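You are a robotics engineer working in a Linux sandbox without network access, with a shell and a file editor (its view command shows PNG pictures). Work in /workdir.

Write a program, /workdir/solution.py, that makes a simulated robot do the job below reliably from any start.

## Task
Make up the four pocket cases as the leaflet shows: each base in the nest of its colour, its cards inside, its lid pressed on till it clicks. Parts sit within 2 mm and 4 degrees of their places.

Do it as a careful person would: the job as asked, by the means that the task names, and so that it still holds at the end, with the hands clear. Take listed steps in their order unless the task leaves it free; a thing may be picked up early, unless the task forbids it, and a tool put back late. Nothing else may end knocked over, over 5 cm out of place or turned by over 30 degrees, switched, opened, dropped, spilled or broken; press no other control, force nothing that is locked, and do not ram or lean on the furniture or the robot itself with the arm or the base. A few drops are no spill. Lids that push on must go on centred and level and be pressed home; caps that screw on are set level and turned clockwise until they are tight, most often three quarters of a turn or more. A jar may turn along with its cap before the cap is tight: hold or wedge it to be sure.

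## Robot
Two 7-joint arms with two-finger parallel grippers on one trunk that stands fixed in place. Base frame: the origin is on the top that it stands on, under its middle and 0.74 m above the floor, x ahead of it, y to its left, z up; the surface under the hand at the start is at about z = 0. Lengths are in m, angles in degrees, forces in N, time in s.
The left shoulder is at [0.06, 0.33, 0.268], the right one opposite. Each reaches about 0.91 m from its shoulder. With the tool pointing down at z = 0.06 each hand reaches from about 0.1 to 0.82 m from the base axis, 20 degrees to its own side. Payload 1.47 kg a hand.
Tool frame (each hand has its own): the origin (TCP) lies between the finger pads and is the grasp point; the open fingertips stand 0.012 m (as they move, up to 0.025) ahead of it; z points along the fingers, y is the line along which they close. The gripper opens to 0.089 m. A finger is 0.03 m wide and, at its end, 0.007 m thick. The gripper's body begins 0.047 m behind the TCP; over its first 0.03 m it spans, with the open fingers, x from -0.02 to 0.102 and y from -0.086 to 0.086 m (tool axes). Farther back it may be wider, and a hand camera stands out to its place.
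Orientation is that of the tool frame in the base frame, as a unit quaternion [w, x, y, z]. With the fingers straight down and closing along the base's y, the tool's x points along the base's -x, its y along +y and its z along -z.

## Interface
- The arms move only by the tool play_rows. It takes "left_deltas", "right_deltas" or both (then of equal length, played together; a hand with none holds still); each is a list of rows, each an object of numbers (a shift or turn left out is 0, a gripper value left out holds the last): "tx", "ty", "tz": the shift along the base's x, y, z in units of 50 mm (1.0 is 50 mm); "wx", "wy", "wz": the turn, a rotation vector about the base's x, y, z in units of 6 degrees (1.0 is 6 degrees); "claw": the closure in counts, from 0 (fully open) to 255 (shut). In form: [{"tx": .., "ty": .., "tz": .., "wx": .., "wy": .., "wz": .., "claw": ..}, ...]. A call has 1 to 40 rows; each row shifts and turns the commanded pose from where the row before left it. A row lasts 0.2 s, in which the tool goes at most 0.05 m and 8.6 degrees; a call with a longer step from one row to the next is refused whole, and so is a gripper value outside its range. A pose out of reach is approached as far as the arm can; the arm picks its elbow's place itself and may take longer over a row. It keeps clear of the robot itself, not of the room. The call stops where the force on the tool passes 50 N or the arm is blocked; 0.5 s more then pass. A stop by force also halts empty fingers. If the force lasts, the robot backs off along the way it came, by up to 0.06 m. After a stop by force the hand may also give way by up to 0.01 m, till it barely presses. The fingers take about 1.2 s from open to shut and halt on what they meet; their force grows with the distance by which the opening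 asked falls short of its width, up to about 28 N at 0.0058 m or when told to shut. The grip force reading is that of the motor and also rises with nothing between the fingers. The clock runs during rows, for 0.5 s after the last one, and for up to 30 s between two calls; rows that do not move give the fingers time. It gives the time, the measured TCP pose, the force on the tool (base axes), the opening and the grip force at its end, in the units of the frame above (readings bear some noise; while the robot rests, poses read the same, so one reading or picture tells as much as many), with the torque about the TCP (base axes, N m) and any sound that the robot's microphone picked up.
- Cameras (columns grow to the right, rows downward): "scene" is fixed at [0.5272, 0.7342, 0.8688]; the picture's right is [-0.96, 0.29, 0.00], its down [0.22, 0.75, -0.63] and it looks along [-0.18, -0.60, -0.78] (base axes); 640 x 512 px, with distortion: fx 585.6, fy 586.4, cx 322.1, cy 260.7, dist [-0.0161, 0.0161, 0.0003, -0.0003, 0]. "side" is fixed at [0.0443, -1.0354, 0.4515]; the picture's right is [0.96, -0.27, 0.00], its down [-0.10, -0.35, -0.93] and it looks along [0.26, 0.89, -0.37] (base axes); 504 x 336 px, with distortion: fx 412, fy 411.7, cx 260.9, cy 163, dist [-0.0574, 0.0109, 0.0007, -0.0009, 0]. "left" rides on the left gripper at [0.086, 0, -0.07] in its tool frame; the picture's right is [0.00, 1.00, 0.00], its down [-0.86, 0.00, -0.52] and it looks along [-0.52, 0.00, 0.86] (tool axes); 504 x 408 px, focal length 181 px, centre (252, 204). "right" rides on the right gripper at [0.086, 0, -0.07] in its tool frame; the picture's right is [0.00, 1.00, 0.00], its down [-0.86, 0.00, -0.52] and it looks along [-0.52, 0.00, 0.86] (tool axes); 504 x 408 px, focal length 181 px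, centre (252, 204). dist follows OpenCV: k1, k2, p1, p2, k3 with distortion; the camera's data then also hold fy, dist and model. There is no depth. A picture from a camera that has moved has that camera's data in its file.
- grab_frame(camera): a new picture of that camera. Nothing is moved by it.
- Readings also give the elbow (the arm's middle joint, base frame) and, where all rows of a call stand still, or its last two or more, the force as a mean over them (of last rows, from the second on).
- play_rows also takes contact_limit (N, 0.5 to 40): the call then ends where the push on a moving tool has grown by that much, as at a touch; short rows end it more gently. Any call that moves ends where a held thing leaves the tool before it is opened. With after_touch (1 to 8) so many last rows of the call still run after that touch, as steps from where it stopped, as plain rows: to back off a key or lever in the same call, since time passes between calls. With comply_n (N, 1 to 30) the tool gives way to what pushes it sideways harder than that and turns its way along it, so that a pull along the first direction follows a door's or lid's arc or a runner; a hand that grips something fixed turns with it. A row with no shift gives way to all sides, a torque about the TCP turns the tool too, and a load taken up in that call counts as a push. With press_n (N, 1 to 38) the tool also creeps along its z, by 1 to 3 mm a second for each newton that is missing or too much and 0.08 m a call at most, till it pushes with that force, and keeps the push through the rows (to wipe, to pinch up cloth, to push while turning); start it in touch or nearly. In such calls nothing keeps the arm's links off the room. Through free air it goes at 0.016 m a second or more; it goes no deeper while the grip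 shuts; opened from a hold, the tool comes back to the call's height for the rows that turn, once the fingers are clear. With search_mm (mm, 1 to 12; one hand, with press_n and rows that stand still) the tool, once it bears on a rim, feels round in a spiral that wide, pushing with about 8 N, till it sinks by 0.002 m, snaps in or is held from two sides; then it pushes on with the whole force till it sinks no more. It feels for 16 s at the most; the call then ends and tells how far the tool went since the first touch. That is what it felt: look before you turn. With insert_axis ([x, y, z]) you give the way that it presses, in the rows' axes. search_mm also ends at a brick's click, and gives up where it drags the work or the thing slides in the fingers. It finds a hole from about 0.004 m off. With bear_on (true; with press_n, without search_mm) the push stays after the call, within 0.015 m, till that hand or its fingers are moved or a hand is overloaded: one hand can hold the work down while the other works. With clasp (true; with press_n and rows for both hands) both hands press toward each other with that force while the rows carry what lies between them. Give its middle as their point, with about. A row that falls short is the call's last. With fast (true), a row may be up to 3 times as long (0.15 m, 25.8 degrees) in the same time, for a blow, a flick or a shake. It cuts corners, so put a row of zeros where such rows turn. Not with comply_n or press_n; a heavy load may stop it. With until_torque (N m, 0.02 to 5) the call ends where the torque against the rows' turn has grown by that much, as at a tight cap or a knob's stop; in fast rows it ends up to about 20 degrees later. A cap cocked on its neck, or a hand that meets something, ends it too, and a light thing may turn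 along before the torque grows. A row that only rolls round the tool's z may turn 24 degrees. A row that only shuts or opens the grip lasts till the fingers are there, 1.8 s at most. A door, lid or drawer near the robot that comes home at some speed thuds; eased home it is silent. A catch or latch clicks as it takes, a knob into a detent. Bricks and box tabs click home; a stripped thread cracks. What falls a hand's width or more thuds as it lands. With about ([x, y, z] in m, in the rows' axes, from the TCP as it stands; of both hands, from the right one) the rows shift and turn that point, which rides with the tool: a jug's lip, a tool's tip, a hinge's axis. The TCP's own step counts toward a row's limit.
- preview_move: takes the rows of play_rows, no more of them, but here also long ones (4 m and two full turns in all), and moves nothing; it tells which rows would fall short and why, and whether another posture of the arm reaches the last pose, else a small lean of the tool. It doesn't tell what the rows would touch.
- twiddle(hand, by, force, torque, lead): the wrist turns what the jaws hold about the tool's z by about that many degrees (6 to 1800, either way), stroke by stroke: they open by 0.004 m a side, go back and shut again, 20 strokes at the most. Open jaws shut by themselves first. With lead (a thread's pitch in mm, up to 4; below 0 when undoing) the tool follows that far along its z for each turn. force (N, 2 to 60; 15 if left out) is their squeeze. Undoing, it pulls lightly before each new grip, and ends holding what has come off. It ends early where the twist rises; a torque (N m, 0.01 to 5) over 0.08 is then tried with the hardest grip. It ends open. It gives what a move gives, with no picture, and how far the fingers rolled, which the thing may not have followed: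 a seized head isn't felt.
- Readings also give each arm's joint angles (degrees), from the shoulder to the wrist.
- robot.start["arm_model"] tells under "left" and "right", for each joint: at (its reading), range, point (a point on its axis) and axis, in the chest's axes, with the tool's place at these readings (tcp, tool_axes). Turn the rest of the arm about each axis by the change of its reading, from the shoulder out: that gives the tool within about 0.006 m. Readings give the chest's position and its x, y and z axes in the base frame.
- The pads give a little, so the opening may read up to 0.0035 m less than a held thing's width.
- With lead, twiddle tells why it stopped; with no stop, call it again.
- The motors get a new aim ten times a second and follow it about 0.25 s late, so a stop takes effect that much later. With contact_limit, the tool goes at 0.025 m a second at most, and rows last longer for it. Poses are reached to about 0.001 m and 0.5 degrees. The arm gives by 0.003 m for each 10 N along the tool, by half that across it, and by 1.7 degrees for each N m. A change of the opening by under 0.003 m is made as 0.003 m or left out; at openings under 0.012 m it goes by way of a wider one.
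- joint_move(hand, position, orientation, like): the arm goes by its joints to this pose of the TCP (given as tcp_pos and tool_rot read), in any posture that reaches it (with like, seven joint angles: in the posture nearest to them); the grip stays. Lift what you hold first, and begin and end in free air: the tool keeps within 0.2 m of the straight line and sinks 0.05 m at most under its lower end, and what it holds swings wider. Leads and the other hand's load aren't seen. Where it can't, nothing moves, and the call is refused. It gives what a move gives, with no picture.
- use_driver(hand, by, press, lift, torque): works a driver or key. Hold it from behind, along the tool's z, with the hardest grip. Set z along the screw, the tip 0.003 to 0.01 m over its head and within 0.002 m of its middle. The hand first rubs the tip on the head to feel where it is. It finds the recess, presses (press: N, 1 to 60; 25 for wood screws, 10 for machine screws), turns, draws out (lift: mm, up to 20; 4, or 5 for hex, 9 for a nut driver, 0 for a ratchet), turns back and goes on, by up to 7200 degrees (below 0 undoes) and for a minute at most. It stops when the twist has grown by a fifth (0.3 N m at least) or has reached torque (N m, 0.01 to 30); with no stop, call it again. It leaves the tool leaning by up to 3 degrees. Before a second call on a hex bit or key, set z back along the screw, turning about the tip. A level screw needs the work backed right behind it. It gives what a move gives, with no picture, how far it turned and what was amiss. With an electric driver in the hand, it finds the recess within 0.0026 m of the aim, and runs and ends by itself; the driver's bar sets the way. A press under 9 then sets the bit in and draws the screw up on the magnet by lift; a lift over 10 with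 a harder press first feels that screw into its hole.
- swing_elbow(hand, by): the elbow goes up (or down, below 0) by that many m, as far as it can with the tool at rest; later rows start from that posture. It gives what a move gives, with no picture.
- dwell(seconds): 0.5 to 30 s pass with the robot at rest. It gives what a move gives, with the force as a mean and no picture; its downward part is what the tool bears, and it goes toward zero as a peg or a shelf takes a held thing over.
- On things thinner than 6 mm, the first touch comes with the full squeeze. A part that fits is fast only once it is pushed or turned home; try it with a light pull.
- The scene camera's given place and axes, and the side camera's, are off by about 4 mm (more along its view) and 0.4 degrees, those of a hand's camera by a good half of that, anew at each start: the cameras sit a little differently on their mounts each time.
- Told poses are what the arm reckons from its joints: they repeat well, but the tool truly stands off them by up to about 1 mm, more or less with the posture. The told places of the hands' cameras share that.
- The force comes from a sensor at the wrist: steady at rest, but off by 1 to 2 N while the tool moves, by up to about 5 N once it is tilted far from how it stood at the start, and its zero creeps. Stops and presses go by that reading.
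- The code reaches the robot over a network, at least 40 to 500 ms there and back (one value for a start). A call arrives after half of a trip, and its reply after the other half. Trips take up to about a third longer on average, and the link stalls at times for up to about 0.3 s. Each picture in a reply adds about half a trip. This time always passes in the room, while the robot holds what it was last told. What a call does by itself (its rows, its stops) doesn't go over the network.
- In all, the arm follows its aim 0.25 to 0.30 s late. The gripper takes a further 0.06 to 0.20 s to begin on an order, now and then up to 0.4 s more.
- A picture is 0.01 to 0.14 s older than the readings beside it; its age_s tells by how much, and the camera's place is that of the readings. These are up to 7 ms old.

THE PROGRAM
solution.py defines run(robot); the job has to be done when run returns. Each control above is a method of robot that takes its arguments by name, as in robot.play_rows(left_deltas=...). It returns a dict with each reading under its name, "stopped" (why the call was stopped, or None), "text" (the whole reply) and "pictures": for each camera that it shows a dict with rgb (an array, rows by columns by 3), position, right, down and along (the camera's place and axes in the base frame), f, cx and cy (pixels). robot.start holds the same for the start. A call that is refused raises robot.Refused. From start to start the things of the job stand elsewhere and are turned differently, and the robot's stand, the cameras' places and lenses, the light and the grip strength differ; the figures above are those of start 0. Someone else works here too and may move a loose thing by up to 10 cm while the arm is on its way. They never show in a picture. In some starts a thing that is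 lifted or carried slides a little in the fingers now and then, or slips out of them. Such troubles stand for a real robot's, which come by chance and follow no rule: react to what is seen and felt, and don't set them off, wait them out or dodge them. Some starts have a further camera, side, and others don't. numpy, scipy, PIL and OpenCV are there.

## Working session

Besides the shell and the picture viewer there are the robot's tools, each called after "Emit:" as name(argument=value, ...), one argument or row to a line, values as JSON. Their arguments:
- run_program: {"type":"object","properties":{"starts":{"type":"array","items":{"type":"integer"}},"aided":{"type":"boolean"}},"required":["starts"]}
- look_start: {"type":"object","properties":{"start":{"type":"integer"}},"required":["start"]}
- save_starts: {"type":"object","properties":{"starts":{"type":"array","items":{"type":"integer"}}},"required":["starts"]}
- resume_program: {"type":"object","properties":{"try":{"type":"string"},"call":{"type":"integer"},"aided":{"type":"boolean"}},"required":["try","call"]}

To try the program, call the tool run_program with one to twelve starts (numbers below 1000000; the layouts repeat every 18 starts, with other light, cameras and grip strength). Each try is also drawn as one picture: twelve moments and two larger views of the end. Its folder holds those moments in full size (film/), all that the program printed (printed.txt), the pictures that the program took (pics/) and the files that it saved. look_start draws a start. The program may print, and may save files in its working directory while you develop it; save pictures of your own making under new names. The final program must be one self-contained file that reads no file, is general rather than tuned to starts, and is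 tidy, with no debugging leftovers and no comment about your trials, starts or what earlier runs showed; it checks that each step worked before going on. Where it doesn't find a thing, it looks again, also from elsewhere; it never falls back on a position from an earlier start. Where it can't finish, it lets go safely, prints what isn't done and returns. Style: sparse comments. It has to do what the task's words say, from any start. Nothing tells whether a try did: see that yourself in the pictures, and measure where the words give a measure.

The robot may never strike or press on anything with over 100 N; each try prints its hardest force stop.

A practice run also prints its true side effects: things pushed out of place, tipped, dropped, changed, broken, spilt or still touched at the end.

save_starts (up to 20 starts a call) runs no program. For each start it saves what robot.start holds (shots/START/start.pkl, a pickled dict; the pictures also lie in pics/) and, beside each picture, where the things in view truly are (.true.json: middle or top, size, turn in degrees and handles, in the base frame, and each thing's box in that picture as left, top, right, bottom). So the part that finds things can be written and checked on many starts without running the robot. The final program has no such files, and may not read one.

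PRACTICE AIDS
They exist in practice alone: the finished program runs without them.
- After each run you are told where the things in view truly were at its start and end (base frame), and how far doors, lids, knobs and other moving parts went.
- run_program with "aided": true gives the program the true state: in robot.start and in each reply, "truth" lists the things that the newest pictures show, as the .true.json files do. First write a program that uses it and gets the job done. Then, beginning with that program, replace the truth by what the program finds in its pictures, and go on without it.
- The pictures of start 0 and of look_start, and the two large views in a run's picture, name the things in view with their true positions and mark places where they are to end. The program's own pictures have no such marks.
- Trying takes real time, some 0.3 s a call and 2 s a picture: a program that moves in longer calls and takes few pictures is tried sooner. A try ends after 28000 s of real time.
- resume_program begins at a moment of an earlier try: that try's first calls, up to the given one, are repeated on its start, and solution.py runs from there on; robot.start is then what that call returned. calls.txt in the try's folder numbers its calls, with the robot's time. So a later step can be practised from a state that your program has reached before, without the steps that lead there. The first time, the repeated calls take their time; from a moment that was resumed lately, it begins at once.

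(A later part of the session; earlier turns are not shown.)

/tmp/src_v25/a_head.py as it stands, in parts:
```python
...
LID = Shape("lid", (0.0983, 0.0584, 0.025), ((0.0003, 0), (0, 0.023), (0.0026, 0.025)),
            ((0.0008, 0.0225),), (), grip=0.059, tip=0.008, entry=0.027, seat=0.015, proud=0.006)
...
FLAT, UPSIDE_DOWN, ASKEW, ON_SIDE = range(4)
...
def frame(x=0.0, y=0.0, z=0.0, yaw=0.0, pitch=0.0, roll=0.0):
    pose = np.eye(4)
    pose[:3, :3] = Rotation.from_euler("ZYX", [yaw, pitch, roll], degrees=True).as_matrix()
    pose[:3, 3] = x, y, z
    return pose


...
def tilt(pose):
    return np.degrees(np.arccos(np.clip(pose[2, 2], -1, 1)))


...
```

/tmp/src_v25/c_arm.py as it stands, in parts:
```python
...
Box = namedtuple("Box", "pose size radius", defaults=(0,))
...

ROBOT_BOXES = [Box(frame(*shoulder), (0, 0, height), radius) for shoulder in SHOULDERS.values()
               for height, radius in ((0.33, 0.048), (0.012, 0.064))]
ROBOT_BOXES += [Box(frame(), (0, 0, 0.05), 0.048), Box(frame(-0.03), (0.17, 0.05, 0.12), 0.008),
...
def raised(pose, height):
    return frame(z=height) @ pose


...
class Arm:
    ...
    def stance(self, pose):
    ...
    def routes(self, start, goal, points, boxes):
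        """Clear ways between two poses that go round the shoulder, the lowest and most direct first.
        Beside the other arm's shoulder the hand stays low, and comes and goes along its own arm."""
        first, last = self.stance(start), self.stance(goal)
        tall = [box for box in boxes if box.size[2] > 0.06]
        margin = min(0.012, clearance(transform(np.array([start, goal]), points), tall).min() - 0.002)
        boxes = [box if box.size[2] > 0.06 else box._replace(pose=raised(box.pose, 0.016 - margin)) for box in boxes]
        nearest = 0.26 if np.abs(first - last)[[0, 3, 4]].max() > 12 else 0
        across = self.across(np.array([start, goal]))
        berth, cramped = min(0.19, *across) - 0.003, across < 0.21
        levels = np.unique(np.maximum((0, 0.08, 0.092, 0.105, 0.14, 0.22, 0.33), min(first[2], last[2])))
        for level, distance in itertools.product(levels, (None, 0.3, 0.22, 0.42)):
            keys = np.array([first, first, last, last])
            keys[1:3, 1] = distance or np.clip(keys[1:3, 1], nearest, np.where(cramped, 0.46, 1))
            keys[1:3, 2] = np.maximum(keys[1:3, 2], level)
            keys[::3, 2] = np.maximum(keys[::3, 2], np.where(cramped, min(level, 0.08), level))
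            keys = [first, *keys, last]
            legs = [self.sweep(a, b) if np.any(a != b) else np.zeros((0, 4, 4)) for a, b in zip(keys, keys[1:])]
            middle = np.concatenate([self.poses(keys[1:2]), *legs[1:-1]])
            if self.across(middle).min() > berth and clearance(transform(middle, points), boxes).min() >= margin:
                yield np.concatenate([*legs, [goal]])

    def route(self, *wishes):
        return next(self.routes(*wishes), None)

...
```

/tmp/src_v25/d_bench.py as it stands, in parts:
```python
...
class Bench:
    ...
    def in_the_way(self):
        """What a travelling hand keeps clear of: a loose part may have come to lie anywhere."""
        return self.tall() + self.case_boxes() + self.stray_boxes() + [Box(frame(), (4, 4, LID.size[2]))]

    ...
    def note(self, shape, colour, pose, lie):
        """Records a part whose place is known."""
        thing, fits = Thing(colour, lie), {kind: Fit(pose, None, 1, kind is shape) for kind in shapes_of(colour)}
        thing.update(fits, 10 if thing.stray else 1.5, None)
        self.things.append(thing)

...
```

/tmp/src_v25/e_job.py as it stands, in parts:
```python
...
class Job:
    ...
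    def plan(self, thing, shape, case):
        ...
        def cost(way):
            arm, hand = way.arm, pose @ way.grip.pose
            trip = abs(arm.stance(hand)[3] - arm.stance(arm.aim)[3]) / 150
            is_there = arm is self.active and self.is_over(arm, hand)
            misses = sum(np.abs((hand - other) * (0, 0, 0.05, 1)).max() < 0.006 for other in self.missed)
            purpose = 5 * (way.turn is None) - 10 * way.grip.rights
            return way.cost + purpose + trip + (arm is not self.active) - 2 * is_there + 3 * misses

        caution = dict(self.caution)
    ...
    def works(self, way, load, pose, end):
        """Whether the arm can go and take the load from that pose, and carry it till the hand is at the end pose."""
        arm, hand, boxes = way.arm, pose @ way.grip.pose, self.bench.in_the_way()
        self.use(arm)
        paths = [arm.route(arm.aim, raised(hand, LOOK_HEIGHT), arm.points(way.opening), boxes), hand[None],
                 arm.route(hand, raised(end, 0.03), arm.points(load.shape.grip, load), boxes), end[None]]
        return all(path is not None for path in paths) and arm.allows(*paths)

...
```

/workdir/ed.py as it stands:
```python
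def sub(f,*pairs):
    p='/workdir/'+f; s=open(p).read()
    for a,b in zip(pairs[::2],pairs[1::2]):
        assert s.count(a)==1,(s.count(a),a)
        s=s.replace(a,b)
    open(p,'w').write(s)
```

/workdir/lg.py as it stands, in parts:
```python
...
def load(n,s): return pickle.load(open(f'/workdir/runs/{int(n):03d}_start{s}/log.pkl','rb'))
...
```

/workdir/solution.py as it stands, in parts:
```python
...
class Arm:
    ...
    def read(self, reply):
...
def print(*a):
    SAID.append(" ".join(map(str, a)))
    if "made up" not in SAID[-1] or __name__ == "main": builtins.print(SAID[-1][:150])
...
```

```bash
cd /workdir; cat > p.py <<'EOF'
from ed import sub
sub('src/c_arm.py','(0, 0.08, 0.092, 0.105, 0.14, 0.22, 0.33)','(0, 0.082, 0.092, 0.105, 0.14, 0.22, 0.33)','min(level, 0.08), level)','min(level, 0.082), level)')
sub('src/e_job.py','arm.route(hand, raised(end, 0.03), arm.points','arm.route(hand, raised(end, 0.024), arm.points',
'''            return way.cost + purpose + trip + (arm is not self.active) - 2 * is_there + 3 * misses
''','''            setbacks = 3 * misses + 100 * self.caution[arm]
            return way.cost + purpose + trip + (arm is not self.active) - 2 * is_there + setbacks
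''')
EOF
python3 p.py; python3 build.py; python3 ctx.py 32 938222 "go in" 17 2 | cut -c1-110; python3 ctx.py 32 214969 "go in|met some" 5 2 | cut -c1-150; python3 ctx.py 32 301502 "shut on" 3 4 | cut -c1-150; python3 ctx.py 32 294301 "shut on" 3 4 | cut -c1-150;python3 ctx.py 32 329879 "shut on" 4 7 | cut -c1-150
```

```text
...
125   in hand 0.0550 (-0.5 0.1 0.2 | 0.1 0.0 0.1) sup 0.90 sc 0.67
127   hover jig (0.1 0.2 -0.2 | 0.0 ) part (0.0 0.0 0.0 | 0.0 ) [0.9  0.82]
129   down [0. 0.] (-0.6 0.5 3.0 | 0.2 -0.1 -0.0)
130   down [1.2 0. ] (1.7 1.1 3.8 | 0.2 -0.1 -0.0)
131   down [-1.2  0. ] (-1.1 0.3 3.4 | 0.2 -0.1 0.1)
132   down [0.6 1. ] (1.0 1.5 3.8 | 0.2 -0.1 -0.0)
133   down [-0.6 -1. ] (-0.8 -0.6 3.2 | 0.2 -0.1 0.1)
134   down [-0.6  1. ] (-1.3 1.9 4.1 | 0.2 -0.0 0.1)
135   down [ 0.6 -1. ] (0.3 -1.1 3.8 | 0.2 -0.1 -0.0)
136   down [2.4 0. ] (2.4 -0.1 3.8 | 0.2 -0.3 -0.0)
137   down [1.7 1.7] (0.8 2.2 3.9 | 0.2 -0.0 0.1)
138   down [0.  2.4] (-0.9 2.9 3.8 | 0.2 -0.0 0.1)
139   down [-1.7  1.7] (-2.1 2.4 3.9 | 0.2 )
140   down [-2.4  0. ] (-2.9 0.0 3.9 | 0.2 -0.1 -0.0)
141   down [-1.7 -1.7] (-2.0 -0.7 4.1 | 0.2 -0.1 -0.0)
142   down [-0.  -2.4] (0.1 -1.8 4.0 | 0.2 -0.1 -0.0)
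143   down [ 1.7 -1.7] (2.0 -2.0 3.8 | 0.2 -0.1 -0.0)
green base: it didn't go in
144 == base green
148   set down (0.3004 0.2997 -0 | -0.3 )
...
63   down [0. 0.] (-0.8 0.3 -0.5 | -0.2 0.1 -0.1)
66 == base green
67 plan right (0.3442 -0.0072 -0.0001 | 59.2 ) grip (0.0 0.0 29.3 | 180.0 ) 0.075 turn 0 ev -6.6 w 1.7 [ 48.65   0.43 190.52]
74 lookout right [ 50.     0.55   0.24 135.  ] 10
75 plan right (0.2496 -0.0070 0 | 51.7 ) grip (0.0 0.0 29.3 | 180.0 ) 0.075 turn 0 ev -0.1 w 1.0 [ 59.59   0.37 172.07]
green base: the fingers met something
81 == base green
90   stray (0.2435 -0.0152 -0.0015 | -125.0 0.5 1.1) score 0.96 sup 0.67
...
117   down [-1.7  1.7] (-1.9 2.1 4.3 | -0.0 -0.0 -0.2)
118   down [-2.4  0. ] (-2.0 -1.0 4.0 | -0.0 0.1 -0.1)
119   down [-1.7 -1.7] (-1.5 -2.2 3.9 | -0.0 -0.0 -0.3)
120   down [-0.  -2.4] (0.9 -2.5 3.8 | -0.0 -0.0 -0.3)
121   down [ 1.7 -1.7] (2.0 -1.7 4.2 | -0.0 0.1 -0.1)
green base: it didn't go in
122 == base green
126   set down (0.2405 -0.1495 -0 | -120.0 -0.1 -0.1)
...
161   down [-1.2  0. ] (-0.8 0.0 -0.3 | 0.1 0.0 -0.1)
164 == card pack blue
168 plan right (0.3110 -0.2978 0 | -20.6 ) grip (0.0 0.0 37.1 | 0.0 ) 0.066 turn 0 ev 0.0 w 1.9 [  7.32   0.25 332.13]
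yellow card pack: the fingers didn't shut on it
176 == card pack blue
189   stray (0.2795 -0.2174 -0.0001 | -15.1 -0.1 0.8) score 0.65 sup 0.82
189   side (0.2685 -0.2255 -0.0128 | 123.0 27.7 -1.4) score 0.39 sup 0.40
190 plan right (0.2793 -0.2175 -0 | -15.0 ) grip (0.0 0.0 37.1 | 180.0 ) 0.066 turn 0 ev 0.0 w 2.9 [ 27.16   0.25 137.82]
...
120   down [ 0.6 -1. ] (0.2 -0.3 -0.6 | 0.0 0.0 0.1)
123 == card pack black
124 plan left (0.3120 0.2559 -0.0002 | -78.0 ) grip (0.0 0.0 37.1 | 180.0 ) 0.066 turn 0 ev 0.0 w 3.2 [-16.39   0.26 118.37]
teal card pack: the fingers didn't shut on it
131 == card pack black
140   stray (0.3153 0.3389 -0.0001 | -77.3 0.0 -0.3) score 0.99 sup 0.88
140   side (0.3101 0.3368 -0.0258 | -76.9 -1.3 10.3) score 0.83 sup 0.74
141 plan left (0.3155 0.3389 0.0001 | -77.3 ) grip (0.0 0.0 37.1 | 180.0 ) 0.066 turn 0 ev 0.0 w 4.4 [  1.99   0.26 100.76]
...
57 plan right (0.1316 -0.0089 -0.0001 | 94.1 ) grip (-16.3 -1.9 32.4 | 20.0 -15.0 -0.0) 0.089 turn None ev -2.5 w 2.1 [67.77  0.27 46.28]
60 plan right (0.1123 -0.0088 -0.0001 | 94.1 ) grip (-27.3 -1.9 32.4 | 20.0 -15.0 -0.0) 0.089 turn None ev -6.8 w 3.9 [70.76  0.25 43.35]
65   rode up 0.0595 (0.9 -0.6 2.2 | 0.1 -0.1 -0.9)
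67   rode up 0.0547 (2.6 -2.5 5.7 | 0.1 -0.1 -1.7)
red base: the fingers didn't shut on it
73 == base red
82   stray (0.1283 0.0104 -0.0011 | -65.5 0.4 -0.2) score 0.90 sup 0.63
82   side (0.1488 0.0072 -0.0101 | -39.3 -32.4 11.4) score 0.67 sup 0.37
83 plan right (0.1287 0.0108 -0.0001 | -65.4 ) grip (21.9 0.0 33.8 | 0.0 3) 0.068 turn None ev -6.3 w 2.8 [ 58.24   0.25 236.32]
88 plan right (0.1293 0.0087 -0.0001 | -64.4 ) grip (10.9 0.0 33.8 | 0.0 3) 0.075 turn None ev -8.7 w 2.8 [ 59.66   0.25 235.92]
94 == base red
98   set down (0.0904 0.0893 -0.0002 | -0.1 -0.1 -0.3)
```

```bash
cd /workdir; cat build.py; python3 build.py final; awk 'length>120{print FNR": "length": "$0}' solution.py; python3 -m pyflakes solution.py 2>&1 | head; python3 - <<'EOF'
import ast,re
s=open('/workdir/solution.py').read(); t=ast.parse(s)
names=[n.name for n in ast.walk(t) if isinstance(n,(ast.FunctionDef,ast.ClassDef))]+[x.id for n in t.body if isinstance(n,ast.Assign) for tt in n.targets for x in ast.walk(tt) if isinstance(x,ast.Name)]
print([n for n in names if len(re.findall(r'\b'+n+r'\b',s))<2])
EOF
grep -n "#" solution.py | grep -v "# ---" | cut -c1-170; python3 build.py
```

```text
import sys,glob,re
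def build(debug):
    s=''.join(open(f).read()+('\n' if i else '\n') for i,f in enumerate(sorted(glob.glob('/workdir/src/[a-y]_*.py')))).rstrip()+'\n'
    if debug: return s+open('/workdir/src/z_dev.py').read()
    return ''.join(l for l in s.splitlines(True) if not l.rstrip().endswith('#D'))
if __name__=='__main__': open('/workdir/solution.py','w').write(build(len(sys.argv)<2 or sys.argv[1]!='final'))
37: 132:              ((0.0018, 0.0166), (0.0039, 0.017)), ((0.004, 0.0055),), grip=0.055, tip=0.0075, entry=0.014, seat=0.010, proud=0.0013)
1159: 121:         return np.abs(arm.stance(pose) - arm.stance(arm.aim)) @ (1 / 150, 2, 0, 1 / 200, 0, 0) + (arm is not self.active)
1260: 122:         near = [box for box in boxes if clearance(pose[None, :3, 3] * (1, 1, 0), [box]) < 0.3] + [Box(frame(), (4, 4, 0))]
1493: 125:                 self.bench.note(load.shape, load.colour, spot @ load.pose, ASKEW if tilt(spot @ load.pose) > 1 else load.lie)
python3.13: No module named pyflakes
['run']
20:# The leaflet's order. The jig's x points to the leaflet, as does the banded end of each pack.
31:# profile: (inset, height) up the side, and likewise the edges that show within the outline on a near
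32:# and a far side; grip: width in the fingers; tip: height of the fingertips above the foot;
33:# entry and seat: height of the foot where the part meets its place and where it is home; proud: by how much
34:# it may stand above that when it has been let down.
47:# A hand's frame has its origin at the TCP, z up the wrist and x away from the camera.
57:PATIENCE = 400  # seconds spent on one part before turning to the next
176:        # The camera's axes are told more finely than the tool's, its place less finely.
795:                if np.abs(like - self.joints).max() > 90 and aim[2, 3] < 0.14:  # the hand swings wide on the way
1067:        self.doubt = None  # shape, colour and rough place of a part that needs a closer look
1429:            if arm.opening > least and arm.pose[2, 3] > hand[2, 3] + 0.002:  # the fingers rode up as it turned
1497:            droop = arm.pose[2, 3] - spot[2, 3] + 0.003  # as early a touch elsewhere means that it hangs askew
```

```bash
cd /workdir; cat > p.py <<'EOF'
from ed import sub
sub('src/a_head.py','''((0.004, 0.0055),), grip=0.055, tip=0.0075, entry=0.014, seat=0.010, proud=0.0013)''','''((0.004, 0.0055),),
             grip=0.055, tip=0.0075, entry=0.014, seat=0.010, proud=0.0013)''')
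sub('src/e_job.py','''        return np.abs(arm.stance(pose) - arm.stance(arm.aim)) @ (1 / 150, 2, 0, 1 / 200, 0, 0) + (arm is not self.active)
''','''        change = np.abs(arm.stance(pose) - arm.stance(arm.aim))
        return change @ (1 / 150, 2, 0, 1 / 200, 0, 0) + (arm is not self.active)
''',
'''< 0.3] + [Box(frame(), (4, 4, 0))]''','''< 0.3] + [TABLE_TOP]''',
'''                self.bench.note(load.shape, load.colour, spot @ load.pose, ASKEW if tilt(spot @ load.pose) > 1 else load.lie)
''','''                pose = spot @ load.pose
                self.bench.note(load.shape, load.colour, pose, ASKEW if tilt(pose) > 1 else load.lie)
''')
sub('src/c_arm.py','''
ROBOT_BOXES = [Box''','''
TABLE_TOP = Box(frame(), (4, 4, 0))
ROBOT_BOXES = [Box''')
sub('src/d_bench.py','[Box(frame(), (4, 4, LID.size[2]))]','[TABLE_TOP._replace(pose=frame(z=LID.size[2]))]')
EOF
python3 p.py; python3 build.py final; awk 'length>120{print FNR": "length": "$0}' solution.py; grep -n "TABLE_TOP" solution.py
```

```text
584:TABLE_TOP = Box(frame(), (4, 4, 0))
925:        return self.tall() + self.case_boxes() + self.stray_boxes() + [TABLE_TOP._replace(pose=frame(z=LID.size[2]))]
1263:        near = [box for box in boxes if clearance(pose[None, :3, 3] * (1, 1, 0), [box]) < 0.3] + [TABLE_TOP]
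```

```bash
cd /workdir; python3 build.py; python3 -c "import dev"; export OMP_NUM_THREADS=1; (timeout -s INT 500 python3 mock.py 0 2 4 6 8 10 12 14 16 2>&1 | grep -E "^layout|Error|Trace|no way" | cut -c1-200) & timeout -s INT 500 python3 mock.py 1 3 5 7 9 11 13 15 17 2>&1 | grep -E "^layout|Error|Trace|no way" | cut -c1-200; wait; rm -rf /tmp/src_v26; cp -r src /tmp/src_v26; python3 -c "
import random; random.seed(5)
for k in range(6): print([random.randrange(200,55000)*18+(l%18) for l in range(k*12+11,k*12+23)])"
```

```text
layout 0 bad [] hits 0 calls 249 est 394s robot 294s cpu 41s looks 2 relocs 2
layout 2 bad [] hits 0 calls 242 est 386s robot 303s cpu 35s looks 3 relocs 1
layout 4 bad [] hits 0 calls 215 est 344s robot 262s cpu 34s looks 0 relocs 0
layout 6 bad [] hits 0 calls 212 est 338s robot 260s cpu 37s looks 0 relocs 0
layout 8 bad [] hits 0 calls 275 est 431s robot 325s cpu 48s looks 4 relocs 3
layout 10 bad [] hits 0 calls 211 est 338s robot 257s cpu 37s looks 1 relocs 0
layout 12 bad [] hits 0 calls 214 est 342s robot 265s cpu 39s looks 1 relocs 0
layout 14 bad [] hits 0 calls 269 est 423s robot 319s cpu 48s looks 1 relocs 3
layout 16 bad [] hits 0 calls 215 est 347s robot 278s cpu 36s looks 1 relocs 0
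layout 1 bad [] hits 0 calls 248 est 393s robot 296s cpu 41s looks 1 relocs 2
layout 3 bad [] hits 0 calls 254 est 401s robot 304s cpu 39s looks 1 relocs 2
layout 5 bad [] hits 0 calls 227 est 361s robot 273s cpu 38s looks 1 relocs 1
layout 7 bad [] hits 0 calls 252 est 402s robot 316s cpu 49s looks 1 relocs 2
layout 9 bad [] hits 0 calls 220 est 351s robot 269s cpu 36s looks 3 relocs 0
layout 11 bad [] hits 0 calls 282 est 439s robot 322s cpu 56s looks 0 relocs 4
layout 13 bad [] hits 0 calls 240 est 376s robot 272s cpu 42s looks 3 relocs 1
layout 15 bad [] hits 0 calls 256 est 405s robot 311s cpu 44s looks 2 relocs 2
layout 17 bad [] hits 0 calls 273 est 430s robot 330s cpu 48s looks 2 relocs 3
[738407, 304932, 878647, 426542, 941649, 818098, 876419, 772758, 628849, 37802, 552873, 918958]
[297383, 769164, 64771, 188630, 137151, 442180, 556931, 294474, 452767, 645044, 123891, 680650]
[297737, 19062, 866125, 259256, 485067, 333292, 218381, 906882, 463003, 191870, 902403, 943948]
[88463, 167304, 732541, 731984, 528351, 153070, 159605, 5688, 9865, 250670, 916167, 257782]
[199247, 199986, 344869, 373598, 238221, 639694, 803207, 741738, 245173, 217904, 818313, 235852]
[455669, 356058, 29035, 429662, 493041, 199372, 175469, 314808, 80431, 395072, 359091, 967852]
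```

Emit:
run_program(
  starts=[738407,304932,878647,426542,941649,818098,876419,772758,628849,37802,552873,918958],
)

```text
start 738407: the program ran to its end; ended at 545 s after 350 calls; force stops 0; side effects: none; picture: runs/033_start738407/film.png
truly, at the start (base frame, m): red pocket case base middle [0.112, -0.009, 0.009], turned -176.0 degrees; white card pack middle [0.45, 0.399, 0.011], turned 75.0 degrees; blue pocket case base middle [0.187, 0.248, 0.009], turned 171.0 degrees; yellow card pack middle [0.319, -0.259, 0.011], turned -103.0 degrees; green pocket case base middle [0.36, 0.229, 0.009], turned 75.0 degrees; pink card pack middle [0.036, -0.204, 0.011], turned 57.0 degrees; black pocket case base middle [0.309, -0.156, 0.009], turned -180.0 degrees; teal card pack middle [0.188, 0.372, 0.011], turned -114.0 degrees; red pocket case lid middle [0.205, -0.367, 0.013], turned 24.0 degrees; blue pocket case lid middle [0.421, 0.537, 0.013], turned -22.0 degrees; green pocket case lid middle [0.234, 0.511, 0.013], turned -173.0 degrees; black pocket case lid middle [0.341, -0.424, 0.013], turned -6.0 degrees; leaflet middle [0.59, 0.071, 0.133], turned -86.0 degrees
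truly, at the end (base frame, m): red pocket case base middle [0.367, 0.102, 0.018], turned -90.0 degrees; white card pack middle [0.367, 0.102, 0.025], turned -90.0 degrees; blue pocket case base middle [0.367, -0.002, 0.018], turned 90.0 degrees; yellow card pack middle [0.368, -0.002, 0.025], turned -90.0 degrees; green pocket case base middle [0.243, 0.101, 0.018], turned 90.0 degrees; pink card pack middle [0.244, 0.101, 0.025], turned -90.0 degrees; black pocket case base middle [0.243, -0.002, 0.018], turned -90.0 degrees; teal card pack middle [0.243, -0.002, 0.025], turned -90.0 degrees; red pocket case lid middle [0.367, 0.102, 0.027], turned 90.0 degrees; blue pocket case lid middle [0.367, -0.002, 0.027], turned -90.0 degrees; green pocket case lid middle [0.243, 0.101, 0.027], turned 90.0 degrees; black pocket case lid middle [0.243, -0.002, 0.027], turned 90.0 degrees

start 304932: the program ran to its end; ended at 421 s after 268 calls; force stops 0; side effects: none; picture: runs/033_start304932/film.png
truly, at the start (base frame, m): red pocket case base middle [0.556, -0.323, 0.009], turned -89.0 degrees; white card pack middle [0.428, 0.365, 0.011], turned 174.0 degrees; blue pocket case base middle [0.163, 0.165, 0.009], turned 140.0 degrees; yellow card pack middle [0.304, -0.035, 0.011], turned -26.0 degrees; green pocket case base middle [0.29, 0.435, 0.009], turned -166.0 degrees; pink card pack middle [0.124, 0.022, 0.011], turned -53.0 degrees; black pocket case base middle [0.439, -0.083, 0.009], turned -33.0 degrees; teal card pack middle [0.198, 0.473, 0.011], turned 174.0 degrees; red pocket case lid middle [0.104, -0.193, 0.013], turned -172.0 degrees; blue pocket case lid middle [0.423, 0.524, 0.013], turned -64.0 degrees; green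 pocket case lid middle [0.362, 0.629, 0.013], turned 101.0 degrees; black pocket case lid middle [0.302, -0.179, 0.013], turned 112.0 degrees; leaflet middle [0.64, 0.12, 0.133], turned -92.0 degrees
truly, at the end (base frame, m): red pocket case base middle [0.417, 0.202, 0.018], turned -90.0 degrees; white card pack middle [0.417, 0.202, 0.025], turned -90.0 degrees; blue pocket case base middle [0.417, 0.098, 0.018], turned 90.0 degrees; yellow card pack middle [0.418, 0.098, 0.025], turned -90.0 degrees; green pocket case base middle [0.293, 0.202, 0.018], turned 90.0 degrees; pink card pack middle [0.294, 0.201, 0.025], turned -90.0 degrees; black pocket case base middle [0.293, 0.098, 0.018], turned -90.0 degrees; teal card pack middle [0.294, 0.098, 0.025], turned -90.0 degrees; red pocket case lid middle [0.417, 0.202, 0.027], turned -90.0 degrees; blue pocket case lid middle [0.417, 0.098, 0.027], turned -90.0 degrees; green pocket case lid middle [0.293, 0.202, 0.027], turned 90.0 degrees; black pocket case lid middle [0.293, 0.098, 0.027], turned 90.0 degrees

start 878647: the program ran to its end; ended at 479 s after 300 calls; force stops 0; side effects: none; picture: runs/033_start878647/film.png
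truly, at the start (base frame, m): red pocket case base middle [0.472, -0.391, 0.009], turned 121.0 degrees; white card pack middle [0.289, 0.125, 0.011], turned 112.0 degrees; blue pocket case base middle [0.191, -0.186, 0.009], turned 124.0 degrees; yellow card pack middle [0.769, -0.263, 0.011], turned 138.0 degrees; green pocket case base middle [0.327, 0.003, 0.009], turned 149.0 degrees; pink card pack middle [0.371, -0.501, 0.011], turned -134.0 degrees; black pocket case base middle [0.61, -0.333, 0.009], turned 61.0 degrees; teal card pack middle [0.18, 0.023, 0.011], turned -24.0 degrees; red pocket case lid middle [0.516, -0.55, 0.013], turned 163.0 degrees; blue pocket case lid middle [0.163, 0.194, 0.013], turned -1.0 degrees; green pocket case lid middle [0.0, 0.125, 0.013], turned 131.0 degrees; black pocket case lid middle [0.724, -0.466, 0.013], turned 40.0 degrees; leaflet middle [0.616, 0.0, 0.133], turned -41.0 degrees
truly, at the end (base frame, m): red pocket case base middle [0.436, -0.128, 0.018], turned 135.0 degrees; white card pack middle [0.435, -0.128, 0.025], turned -45.0 degrees; blue pocket case base middle [0.509, -0.202, 0.018], turned 135.0 degrees; yellow card pack middle [0.509, -0.202, 0.025], turned -45.0 degrees; green pocket case base middle [0.348, -0.216, 0.018], turned 135.0 degrees; pink card pack middle [0.348, -0.216, 0.025], turned -45.0 degrees; black pocket case base middle [0.421, -0.289, 0.018], turned 135.0 degrees; teal card pack middle [0.421, -0.289, 0.025], turned -45.0 degrees; red pocket case lid middle [0.436, -0.128, 0.027], turned 135.0 degrees; blue pocket case lid middle [0.509, -0.202, 0.027], turned -45.0 degrees; green pocket case lid middle [0.348, -0.216, 0.027], turned 135.0 degrees; black pocket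 case lid middle [0.421, -0.289, 0.027], turned 135.0 degrees; leaflet middle [0.616, 0.0, 0.133], turned -41.0 degrees
black base: it didn't go in

start 426542: the program ran to its end; ended at 465 s after 305 calls; force stops 0; side effects: none; picture: runs/033_start426542/film.png
truly, at the start (base frame, m): red pocket case base middle [0.2, -0.324, 0.009], turned -27.0 degrees; white card pack middle [0.459, 0.192, 0.011], turned -53.0 degrees; blue pocket case base middle [0.258, 0.064, 0.009], turned 97.0 degrees; yellow card pack middle [0.48, -0.436, 0.011], turned -22.0 degrees; green pocket case base middle [0.392, 0.071, 0.009], turned 112.0 degrees; pink card pack middle [0.145, -0.463, 0.011], turned -156.0 degrees; black pocket case base middle [0.326, -0.374, 0.009], turned -145.0 degrees; teal card pack middle [0.095, 0.035, 0.011], turned -174.0 degrees; red pocket case lid middle [0.283, -0.54, 0.013], turned 135.0 degrees; blue pocket case lid middle [0.393, 0.34, 0.013], turned -41.0 degrees; green pocket case lid middle [0.225, 0.237, 0.013], turned -18.0 degrees; black pocket case lid middle [0.581, -0.544, 0.013], turned -98.0 degrees; leaflet middle [0.62, -0.136, 0.133], turned -100.0 degrees
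truly, at the end (base frame, m): red pocket case base middle [0.417, -0.098, 0.018], turned -90.0 degrees; white card pack middle [0.417, -0.098, 0.025], turned -90.0 degrees; blue pocket case base middle [0.417, -0.202, 0.018], turned -90.0 degrees; yellow card pack middle [0.418, -0.203, 0.025], turned -90.0 degrees; green pocket case base middle [0.293, -0.098, 0.018], turned 90.0 degrees; pink card pack middle [0.294, -0.098, 0.025], turned -90.0 degrees; black pocket case base middle [0.293, -0.202, 0.018], turned -90.0 degrees; teal card pack middle [0.294, -0.202, 0.025], turned -90.0 degrees; red pocket case lid middle [0.417, -0.098, 0.027], turned -90.0 degrees; blue pocket case lid middle [0.417, -0.202, 0.027], turned -90.0 degrees; green pocket case lid middle [0.293, -0.098, 0.027], turned -90.0 degrees; black pocket case lid middle [0.293, -0.202, 0.027], turned -90.0 degrees

start 941649: the program ran to its end; ended at 512 s after 328 calls; force stops 0; side effects: none; picture: runs/033_start941649/film.png
truly, at the start (base frame, m): red pocket case base middle [0.096, -0.217, 0.009], turned -78.0 degrees; white card pack middle [0.406, 0.257, 0.011], turned -82.0 degrees; blue pocket case base middle [0.169, 0.087, 0.009], turned -90.0 degrees; yellow card pack middle [0.457, -0.26, 0.011], turned 2.0 degrees; green pocket case base middle [0.411, 0.144, 0.009], turned 29.0 degrees; pink card pack middle [0.252, -0.384, 0.011], turned -178.0 degrees; black pocket case base middle [0.232, -0.245, 0.009], turned -169.0 degrees; teal card pack middle [0.193, 0.24, 0.011], turned -78.0 degrees; red pocket case lid middle [0.174, -0.548, 0.013], turned 104.0 degrees; blue pocket case lid middle [0.443, 0.407, 0.013], turned 26.0 degrees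; green pocket case lid middle [0.187, 0.383, 0.013], turned 31.0 degrees; black pocket case lid middle [0.53, -0.462, 0.013], turned 173.0 degrees; leaflet middle [0.646, -0.092, 0.133], turned -87.0 degrees
truly, at the end (base frame, m): red pocket case base middle [0.417, 0.003, 0.018], turned -90.0 degrees; white card pack middle [0.417, 0.003, 0.025], turned -90.0 degrees; blue pocket case base middle [0.417, -0.102, 0.018], turned -90.0 degrees; yellow card pack middle [0.418, -0.102, 0.025], turned -90.0 degrees; green pocket case base middle [0.293, 0.002, 0.018], turned 90.0 degrees; pink card pack middle [0.293, 0.002, 0.025], turned -90.0 degrees; black pocket case base middle [0.293, -0.101, 0.018], turned -90.0 degrees; teal card pack middle [0.293, -0.101, 0.025], turned -90.0 degrees; red pocket case lid middle [0.417, 0.003, 0.027], turned -90.0 degrees; blue pocket case lid middle [0.417, -0.102, 0.027], turned -90.0 degrees; green pocket case lid middle [0.293, 0.002, 0.027], turned -90.0 degrees; black pocket case lid middle [0.293, -0.101, 0.027], turned -90.0 degrees

start 818098: the program ran to its end; ended at 768 s after 422 calls; force stops 0; side effects: none; picture: runs/033_start818098/film.png
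truly, at the start (base frame, m): red pocket case base middle [0.108, 0.077, 0.009], turned -98.0 degrees; white card pack middle [0.459, 0.482, 0.011], turned -113.0 degrees; blue pocket case base middle [0.239, 0.306, 0.009], turned 73.0 degrees; yellow card pack middle [0.291, -0.313, 0.011], turned 121.0 degrees; green pocket case base middle [0.429, 0.343, 0.009], turned 8.0 degrees; pink card pack middle [0.292, -0.158, 0.011], turned 161.0 degrees; black pocket case base middle [0.44, -0.096, 0.009], turned -126.0 degrees; teal card pack middle [0.337, 0.446, 0.011], turned -17.0 degrees; red pocket case lid middle [0.154, -0.2, 0.013], turned -148.0 degrees; blue pocket case lid middle [0.436, 0.638, 0.013], turned 36.0 degrees; green pocket case lid middle [0.185, 0.507, 0.013], turned -137.0 degrees; black pocket case lid middle [0.472, -0.316, 0.013], turned 168.0 degrees; leaflet middle [0.638, 0.276, 0.133], turned -93.0 degrees
truly, at the end (base frame, m): red pocket case base middle [0.417, 0.202, 0.018], turned -90.0 degrees; white card pack middle [0.417, 0.202, 0.025], turned -90.0 degrees; blue pocket case base middle [0.417, 0.098, 0.018], turned 90.0 degrees; yellow card pack middle [0.418, 0.098, 0.025], turned -90.0 degrees; green pocket case base middle [0.293, 0.202, 0.018], turned -90.0 degrees; pink card pack middle [0.294, 0.202, 0.025], turned -90.0 degrees; black pocket case base middle [0.293, 0.099, 0.018], turned -90.0 degrees; teal card pack middle [0.294, 0.098, 0.025], turned -90.0 degrees; red pocket case lid middle [0.417, 0.202, 0.027], turned -90.0 degrees; blue pocket case lid middle [0.417, 0.098, 0.027], turned -90.0 degrees; green pocket case lid middle [0.293, 0.202, 0.027], turned 90.0 degrees; black pocket case lid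 middle [0.293, 0.099, 0.027], turned -90.0 degrees
white card pack: it slipped out of the fingers
white card pack: it slipped out of the fingers
pink card pack: it slipped out of the fingers
pink card pack: it has shifted in the fingers
green lid: it slipped out of the fingers
blue lid: it has shifted in the fingers
black lid: it slipped out of the fingers

start 876419: the program ran to its end; ended at 740 s after 446 calls; force stops 0; side effects: none; picture: runs/033_start876419/film.png
truly, at the start (base frame, m): red pocket case base middle [0.225, -0.436, 0.009], turned 179.0 degrees; white card pack middle [0.268, 0.25, 0.011], turned -103.0 degrees; blue pocket case base middle [0.099, -0.181, 0.009], turned 133.0 degrees; yellow card pack middle [0.308, -0.577, 0.011], turned 37.0 degrees; green pocket case base middle [0.385, -0.049, 0.009], turned -136.0 degrees; pink card pack middle [0.103, -0.469, 0.011], turned -134.0 degrees; black pocket case base middle [0.41, -0.475, 0.009], turned -92.0 degrees; teal card pack middle [0.126, 0.031, 0.011], turned 145.0 degrees; red pocket case lid middle [0.24, -0.73, 0.013], turned -16.0 degrees; blue pocket case lid middle [0.422, 0.243, 0.013], turned 19.0 degrees; green pocket case lid middle [0.252, 0.147, 0.013], turned -89.0 degrees; black pocket case lid middle [0.485, -0.581, 0.013], turned 114.0 degrees; leaflet middle [0.627, -0.139, 0.133], turned -97.0 degrees
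truly, at the end (base frame, m): red pocket case base middle [0.418, -0.198, 0.018], turned -90.0 degrees; white card pack middle [0.418, -0.198, 0.025], turned -90.0 degrees; blue pocket case base middle [0.418, -0.302, 0.018], turned -90.0 degrees; yellow card pack middle [0.417, -0.302, 0.025], turned -90.0 degrees; green pocket case base middle [0.294, -0.197, 0.018], turned -90.0 degrees; pink card pack middle [0.294, -0.197, 0.025], turned -90.0 degrees; black pocket case base middle [0.293, -0.302, 0.018], turned -90.0 degrees; teal card pack middle [0.293, -0.302, 0.025], turned -90.0 degrees; red pocket case lid middle [0.418, -0.198, 0.027], turned 90.0 degrees; blue pocket case lid middle [0.418, -0.302, 0.027], turned -90.0 degrees; green pocket case lid middle [0.294, -0.197, 0.027], turned -90.0 degrees; black pocket case lid middle [0.293, -0.302, 0.027], turned 90.0 degrees; green card pocket middle [0.248, 1.078, 0.025], turned -10.0 degrees
blue base: it didn't go in
blue base: it slipped out of the fingers
teal card pack: it has shifted in the fingers
teal card pack: it slipped out of the fingers

start 772758: the program ran to its end; ended at 639 s after 417 calls; force stops 0; side effects: none; picture: runs/033_start772758/film.png
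truly, at the start (base frame, m): red pocket case base middle [0.146, -0.161, 0.009], turned -124.0 degrees; white card pack middle [0.27, 0.457, 0.011], turned 65.0 degrees; blue pocket case base middle [0.086, 0.192, 0.009], turned 13.0 degrees; yellow card pack middle [0.464, -0.26, 0.011], turned -66.0 degrees; green pocket case base middle [0.159, 0.057, 0.009], turned 57.0 degrees; pink card pack middle [0.231, -0.36, 0.011], turned 118.0 degrees; black pocket case base middle [0.319, -0.255, 0.009], turned -104.0 degrees; teal card pack middle [0.346, 0.183, 0.011], turned -12.0 degrees; red pocket case lid middle [0.282, -0.489, 0.013], turned -172.0 degrees; blue pocket case lid middle [0.487, 0.179, 0.013], turned -105.0 degrees; green pocket case lid middle [0.347, 0.342, 0.013], turned -69.0 degrees; black pocket case lid middle [0.513, -0.466, 0.013], turned 13.0 degrees; leaflet middle [0.658, -0.081, 0.133], turned -89.0 degrees
truly, at the end (base frame, m): red pocket case base middle [0.417, 0.002, 0.018], turned -90.0 degrees; white card pack middle [0.417, 0.003, 0.025], turned -90.0 degrees; blue pocket case base middle [0.418, -0.102, 0.018], turned 90.0 degrees; yellow card pack middle [0.418, -0.102, 0.025], turned -90.0 degrees; green pocket case base middle [0.293, 0.002, 0.018], turned 90.0 degrees; pink card pack middle [0.293, 0.002, 0.025], turned -90.0 degrees; black pocket case base middle [0.294, -0.101, 0.018], turned -90.0 degrees; red pocket case lid middle [0.417, 0.002, 0.027], turned -90.0 degrees; blue pocket case lid middle [0.418, -0.102, 0.027], turned -90.0 degrees; green pocket case lid middle [0.293, 0.002, 0.027], turned -90.0 degrees; black pocket case lid middle [0.294, -0.101, 0.027], turned 90.0 degrees
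red base: it didn't go in
white card pack: it slipped out of the fingers

start 628849: the program ran to its end; ended at 446 s after 282 calls; force stops 0; side effects: none; picture: runs/033_start628849/film.png
truly, at the start (base frame, m): red pocket case base middle [0.27, -0.186, 0.009], turned -88.0 degrees; white card pack middle [0.576, 0.298, 0.011], turned -142.0 degrees; blue pocket case base middle [0.144, 0.209, 0.009], turned -138.0 degrees; yellow card pack middle [0.398, -0.279, 0.011], turned -71.0 degrees; green pocket case base middle [0.437, 0.221, 0.009], turned -171.0 degrees; pink card pack middle [0.131, -0.194, 0.011], turned -146.0 degrees; black pocket case base middle [0.401, -0.13, 0.009], turned -101.0 degrees; teal card pack middle [0.312, 0.256, 0.011], turned -168.0 degrees; red pocket case lid middle [0.202, -0.418, 0.013], turned 136.0 degrees; blue pocket case lid middle [0.403, 0.417, 0.013], turned -161.0 degrees; green pocket case lid middle [0.132, 0.458, 0.013], turned 36.0 degrees; black pocket case lid middle [0.405, -0.444, 0.013], turned -43.0 degrees; leaflet middle [0.633, -0.04, 0.133], turned -86.0 degrees
truly, at the end (base frame, m): red pocket case base middle [0.417, 0.103, 0.018], turned -90.0 degrees; white card pack middle [0.418, 0.102, 0.025], turned -90.0 degrees; blue pocket case base middle [0.417, -0.002, 0.018], turned -90.0 degrees; yellow card pack middle [0.417, -0.003, 0.025], turned -90.0 degrees; green pocket case base middle [0.293, 0.102, 0.018], turned 90.0 degrees; pink card pack middle [0.293, 0.101, 0.025], turned -90.0 degrees; black pocket case base middle [0.293, -0.001, 0.018], turned -90.0 degrees; teal card pack middle [0.293, -0.001, 0.025], turned -90.0 degrees; red pocket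 case lid middle [0.417, 0.103, 0.027], turned -90.0 degrees; blue pocket case lid middle [0.417, -0.002, 0.027], turned 90.0 degrees; green pocket case lid middle [0.293, 0.102, 0.027], turned -90.0 degrees; black pocket case lid middle [0.293, -0.001, 0.027], turned 90.0 degrees

start 37802: the program ran to its end; ended at 438 s after 278 calls; force stops 0; side effects: none; picture: runs/033_start37802/film.png
truly, at the start (base frame, m): red pocket case base middle [0.114, -0.072, 0.009], turned -3.0 degrees; white card pack middle [0.372, 0.347, 0.011], turned -94.0 degrees; blue pocket case base middle [0.215, 0.229, 0.009], turned 88.0 degrees; yellow card pack middle [0.311, -0.297, 0.011], turned -111.0 degrees; green pocket case base middle [0.42, 0.225, 0.009], turned -122.0 degrees; pink card pack middle [0.215, -0.184, 0.011], turned 99.0 degrees; black pocket case base middle [0.407, -0.174, 0.009], turned -36.0 degrees; teal card pack middle [0.268, 0.352, 0.011], turned -159.0 degrees; red pocket case lid middle [0.22, -0.427, 0.013], turned -26.0 degrees; blue pocket case lid middle [0.346, 0.495, 0.013], turned 136.0 degrees; green pocket case lid middle [0.109, 0.448, 0.013], turned 122.0 degrees; black pocket case lid middle [0.374, -0.469, 0.013], turned 103.0 degrees; leaflet middle [0.609, 0.06, 0.133], turned -90.0 degrees
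truly, at the end (base frame, m): red pocket case base middle [0.367, 0.102, 0.018], turned -90.0 degrees; white card pack middle [0.368, 0.102, 0.025], turned -90.0 degrees; blue pocket case base middle [0.367, -0.002, 0.018], turned 90.0 degrees; yellow card pack middle [0.367, -0.002, 0.025], turned -90.0 degrees; green pocket case base middle [0.243, 0.102, 0.018], turned -90.0 degrees; pink card pack middle [0.243, 0.102, 0.025], turned -90.0 degrees; black pocket case base middle [0.243, -0.002, 0.018], turned 90.0 degrees; teal card pack middle [0.243, -0.002, 0.025], turned -90.0 degrees; red pocket case lid middle [0.367, 0.102, 0.027], turned 90.0 degrees; blue pocket case lid middle [0.367, -0.002, 0.027], turned 90.0 degrees; green pocket case lid middle [0.243, 0.102, 0.027], turned 90.0 degrees; black pocket case lid middle [0.243, -0.002, 0.027], turned -90.0 degrees

start 552873: the program ran to its end; ended at 520 s after 302 calls; force stops 0; side effects: none; picture: runs/033_start552873/film.png
truly, at the start (base frame, m): red pocket case base middle [0.326, -0.177, 0.009], turned -88.0 degrees; white card pack middle [0.334, 0.583, 0.011], turned 10.0 degrees; blue pocket case base middle [0.274, 0.344, 0.009], turned 23.0 degrees; yellow card pack middle [0.067, -0.204, 0.011], turned 97.0 degrees; green pocket case base middle [0.429, 0.343, 0.009], turned -108.0 degrees; pink card pack middle [0.277, -0.282, 0.011], turned 165.0 degrees; black pocket case base middle [0.432, -0.055, 0.009], turned -80.0 degrees; teal card pack middle [0.176, 0.412, 0.011], turned 10.0 degrees; red pocket case lid middle [0.148, 0.058, 0.013], turned 22.0 degrees; blue pocket case lid middle [0.461, 0.637, 0.013], turned -107.0 degrees; green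 pocket case lid middle [0.194, 0.656, 0.013], turned 15.0 degrees; black pocket case lid middle [0.458, -0.196, 0.013], turned 118.0 degrees; leaflet middle [0.64, 0.071, 0.133], turned -92.0 degrees
truly, at the end (base frame, m): red pocket case base middle [0.417, 0.202, 0.018], turned -90.0 degrees; white card pack middle [0.417, 0.202, 0.025], turned -90.0 degrees; blue pocket case base middle [0.417, 0.098, 0.018], turned -90.0 degrees; green pocket case base middle [0.293, 0.202, 0.018], turned -90.0 degrees; pink card pack middle [0.293, 0.202, 0.025], turned -90.0 degrees; black pocket case base middle [0.293, 0.098, 0.018], turned -90.0 degrees; teal card pack middle [0.293, 0.098, 0.025], turned -90.0 degrees; red pocket case lid middle [0.417, 0.202, 0.027], turned 90.0 degrees; blue pocket case lid middle [0.417, 0.098, 0.027], turned -90.0 degrees; green pocket case lid middle [0.293, 0.202, 0.027], turned -90.0 degrees; black pocket case lid middle [0.293, 0.098, 0.027], turned 90.0 degrees

start 918958: the program ran to its end; ended at 450 s after 259 calls; force stops 0; side effects: none; picture: runs/033_start918958/film.png
truly, at the start (base frame, m): red pocket case base middle [0.286, -0.353, 0.009], turned 103.0 degrees; white card pack middle [0.318, 0.183, 0.011], turned 50.0 degrees; blue pocket case base middle [0.148, -0.002, 0.009], turned -128.0 degrees; yellow card pack middle [0.425, -0.515, 0.011], turned -92.0 degrees; green pocket case base middle [0.43, 0.058, 0.009], turned 156.0 degrees; pink card pack middle [0.252, -0.46, 0.011], turned -85.0 degrees; black pocket case base middle [0.443, -0.342, 0.009], turned -177.0 degrees; teal card pack middle [0.357, 0.304, 0.011], turned -25.0 degrees; red pocket case lid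 middle [0.334, -0.624, 0.013], turned -164.0 degrees; blue pocket case lid middle [0.59, 0.26, 0.013], turned -125.0 degrees; green pocket case lid middle [0.143, 0.145, 0.013], turned 32.0 degrees; black pocket case lid middle [0.455, -0.673, 0.013], turned 7.0 degrees; leaflet middle [0.618, -0.14, 0.133], turned -95.0 degrees
truly, at the end (base frame, m): red pocket case base middle [0.417, -0.097, 0.018], turned 90.0 degrees; white card pack middle [0.418, -0.097, 0.025], turned -90.0 degrees; blue pocket case base middle [0.417, -0.202, 0.018], turned -90.0 degrees; yellow card pack middle [0.417, -0.202, 0.025], turned -90.0 degrees; green pocket case base middle [0.294, -0.098, 0.018], turned 90.0 degrees; pink card pack middle [0.294, -0.098, 0.025], turned -90.0 degrees; black pocket case base middle [0.293, -0.202, 0.018], turned -90.0 degrees; teal card pack middle [0.293, -0.202, 0.025], turned -90.0 degrees; red pocket case lid middle [0.417, -0.097, 0.027], turned -90.0 degrees; blue pocket case lid middle [0.417, -0.202, 0.027], turned -90.0 degrees; green pocket case lid middle [0.294, -0.098, 0.027], turned 90.0 degrees; black pocket case lid middle [0.293, -0.202, 0.027], turned 90.0 degrees
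yellow card pack: it has shifted in the fingers
```

```bash
cd /workdir && ls && wc -l solution.py src/*.py && diff -rq src /tmp/src_v26
```

```text
__pycache__
a.png
b.png
build.py
calls.py
cap.py
ctx.py
dev.py
dims.py
ed.py
exp.py
fit0.py
fitjig.py
fitparts.py
fs.py
fs2.py
gr.py
gs.py
hv.py
hv2.py
hv3.py
jf.py
lay.py
lg.py
lib0.py
m0.png
m1.png
m2.png
main.py
mock.py
mont.py
mv.py
mx.py
p.py
pic.py
pics
pv.py
pv2.py
q.py
q2.pkl
q2.py
q3.py
q_0.pkl
q_1.pkl
rp.py
runs
shots
show.py
slim.py
sm.py
solution.py
src
st.py
st2.py
start0
starts.pkl
t1.py
t10.py
t2.py
t3.py
t4.py
t5.py
t6.py
t7.py
t8.py
t9.py
tc.py
th.py
th2.py
th3.py
th4.py
th5.py
tp.py
tr.py
ts.py
ts2.py
util.py
v1.py
worlds.pkl
x1.py
x2.py
x3.py
x4.py
x5.py
x6.py
x7.py
  1734 solution.py
   129 src/a_head.py
   432 src/b_vision.py
   289 src/c_arm.py
   155 src/d_bench.py
   692 src/e_job.py
    33 src/z_dev.py
  3464 total
```

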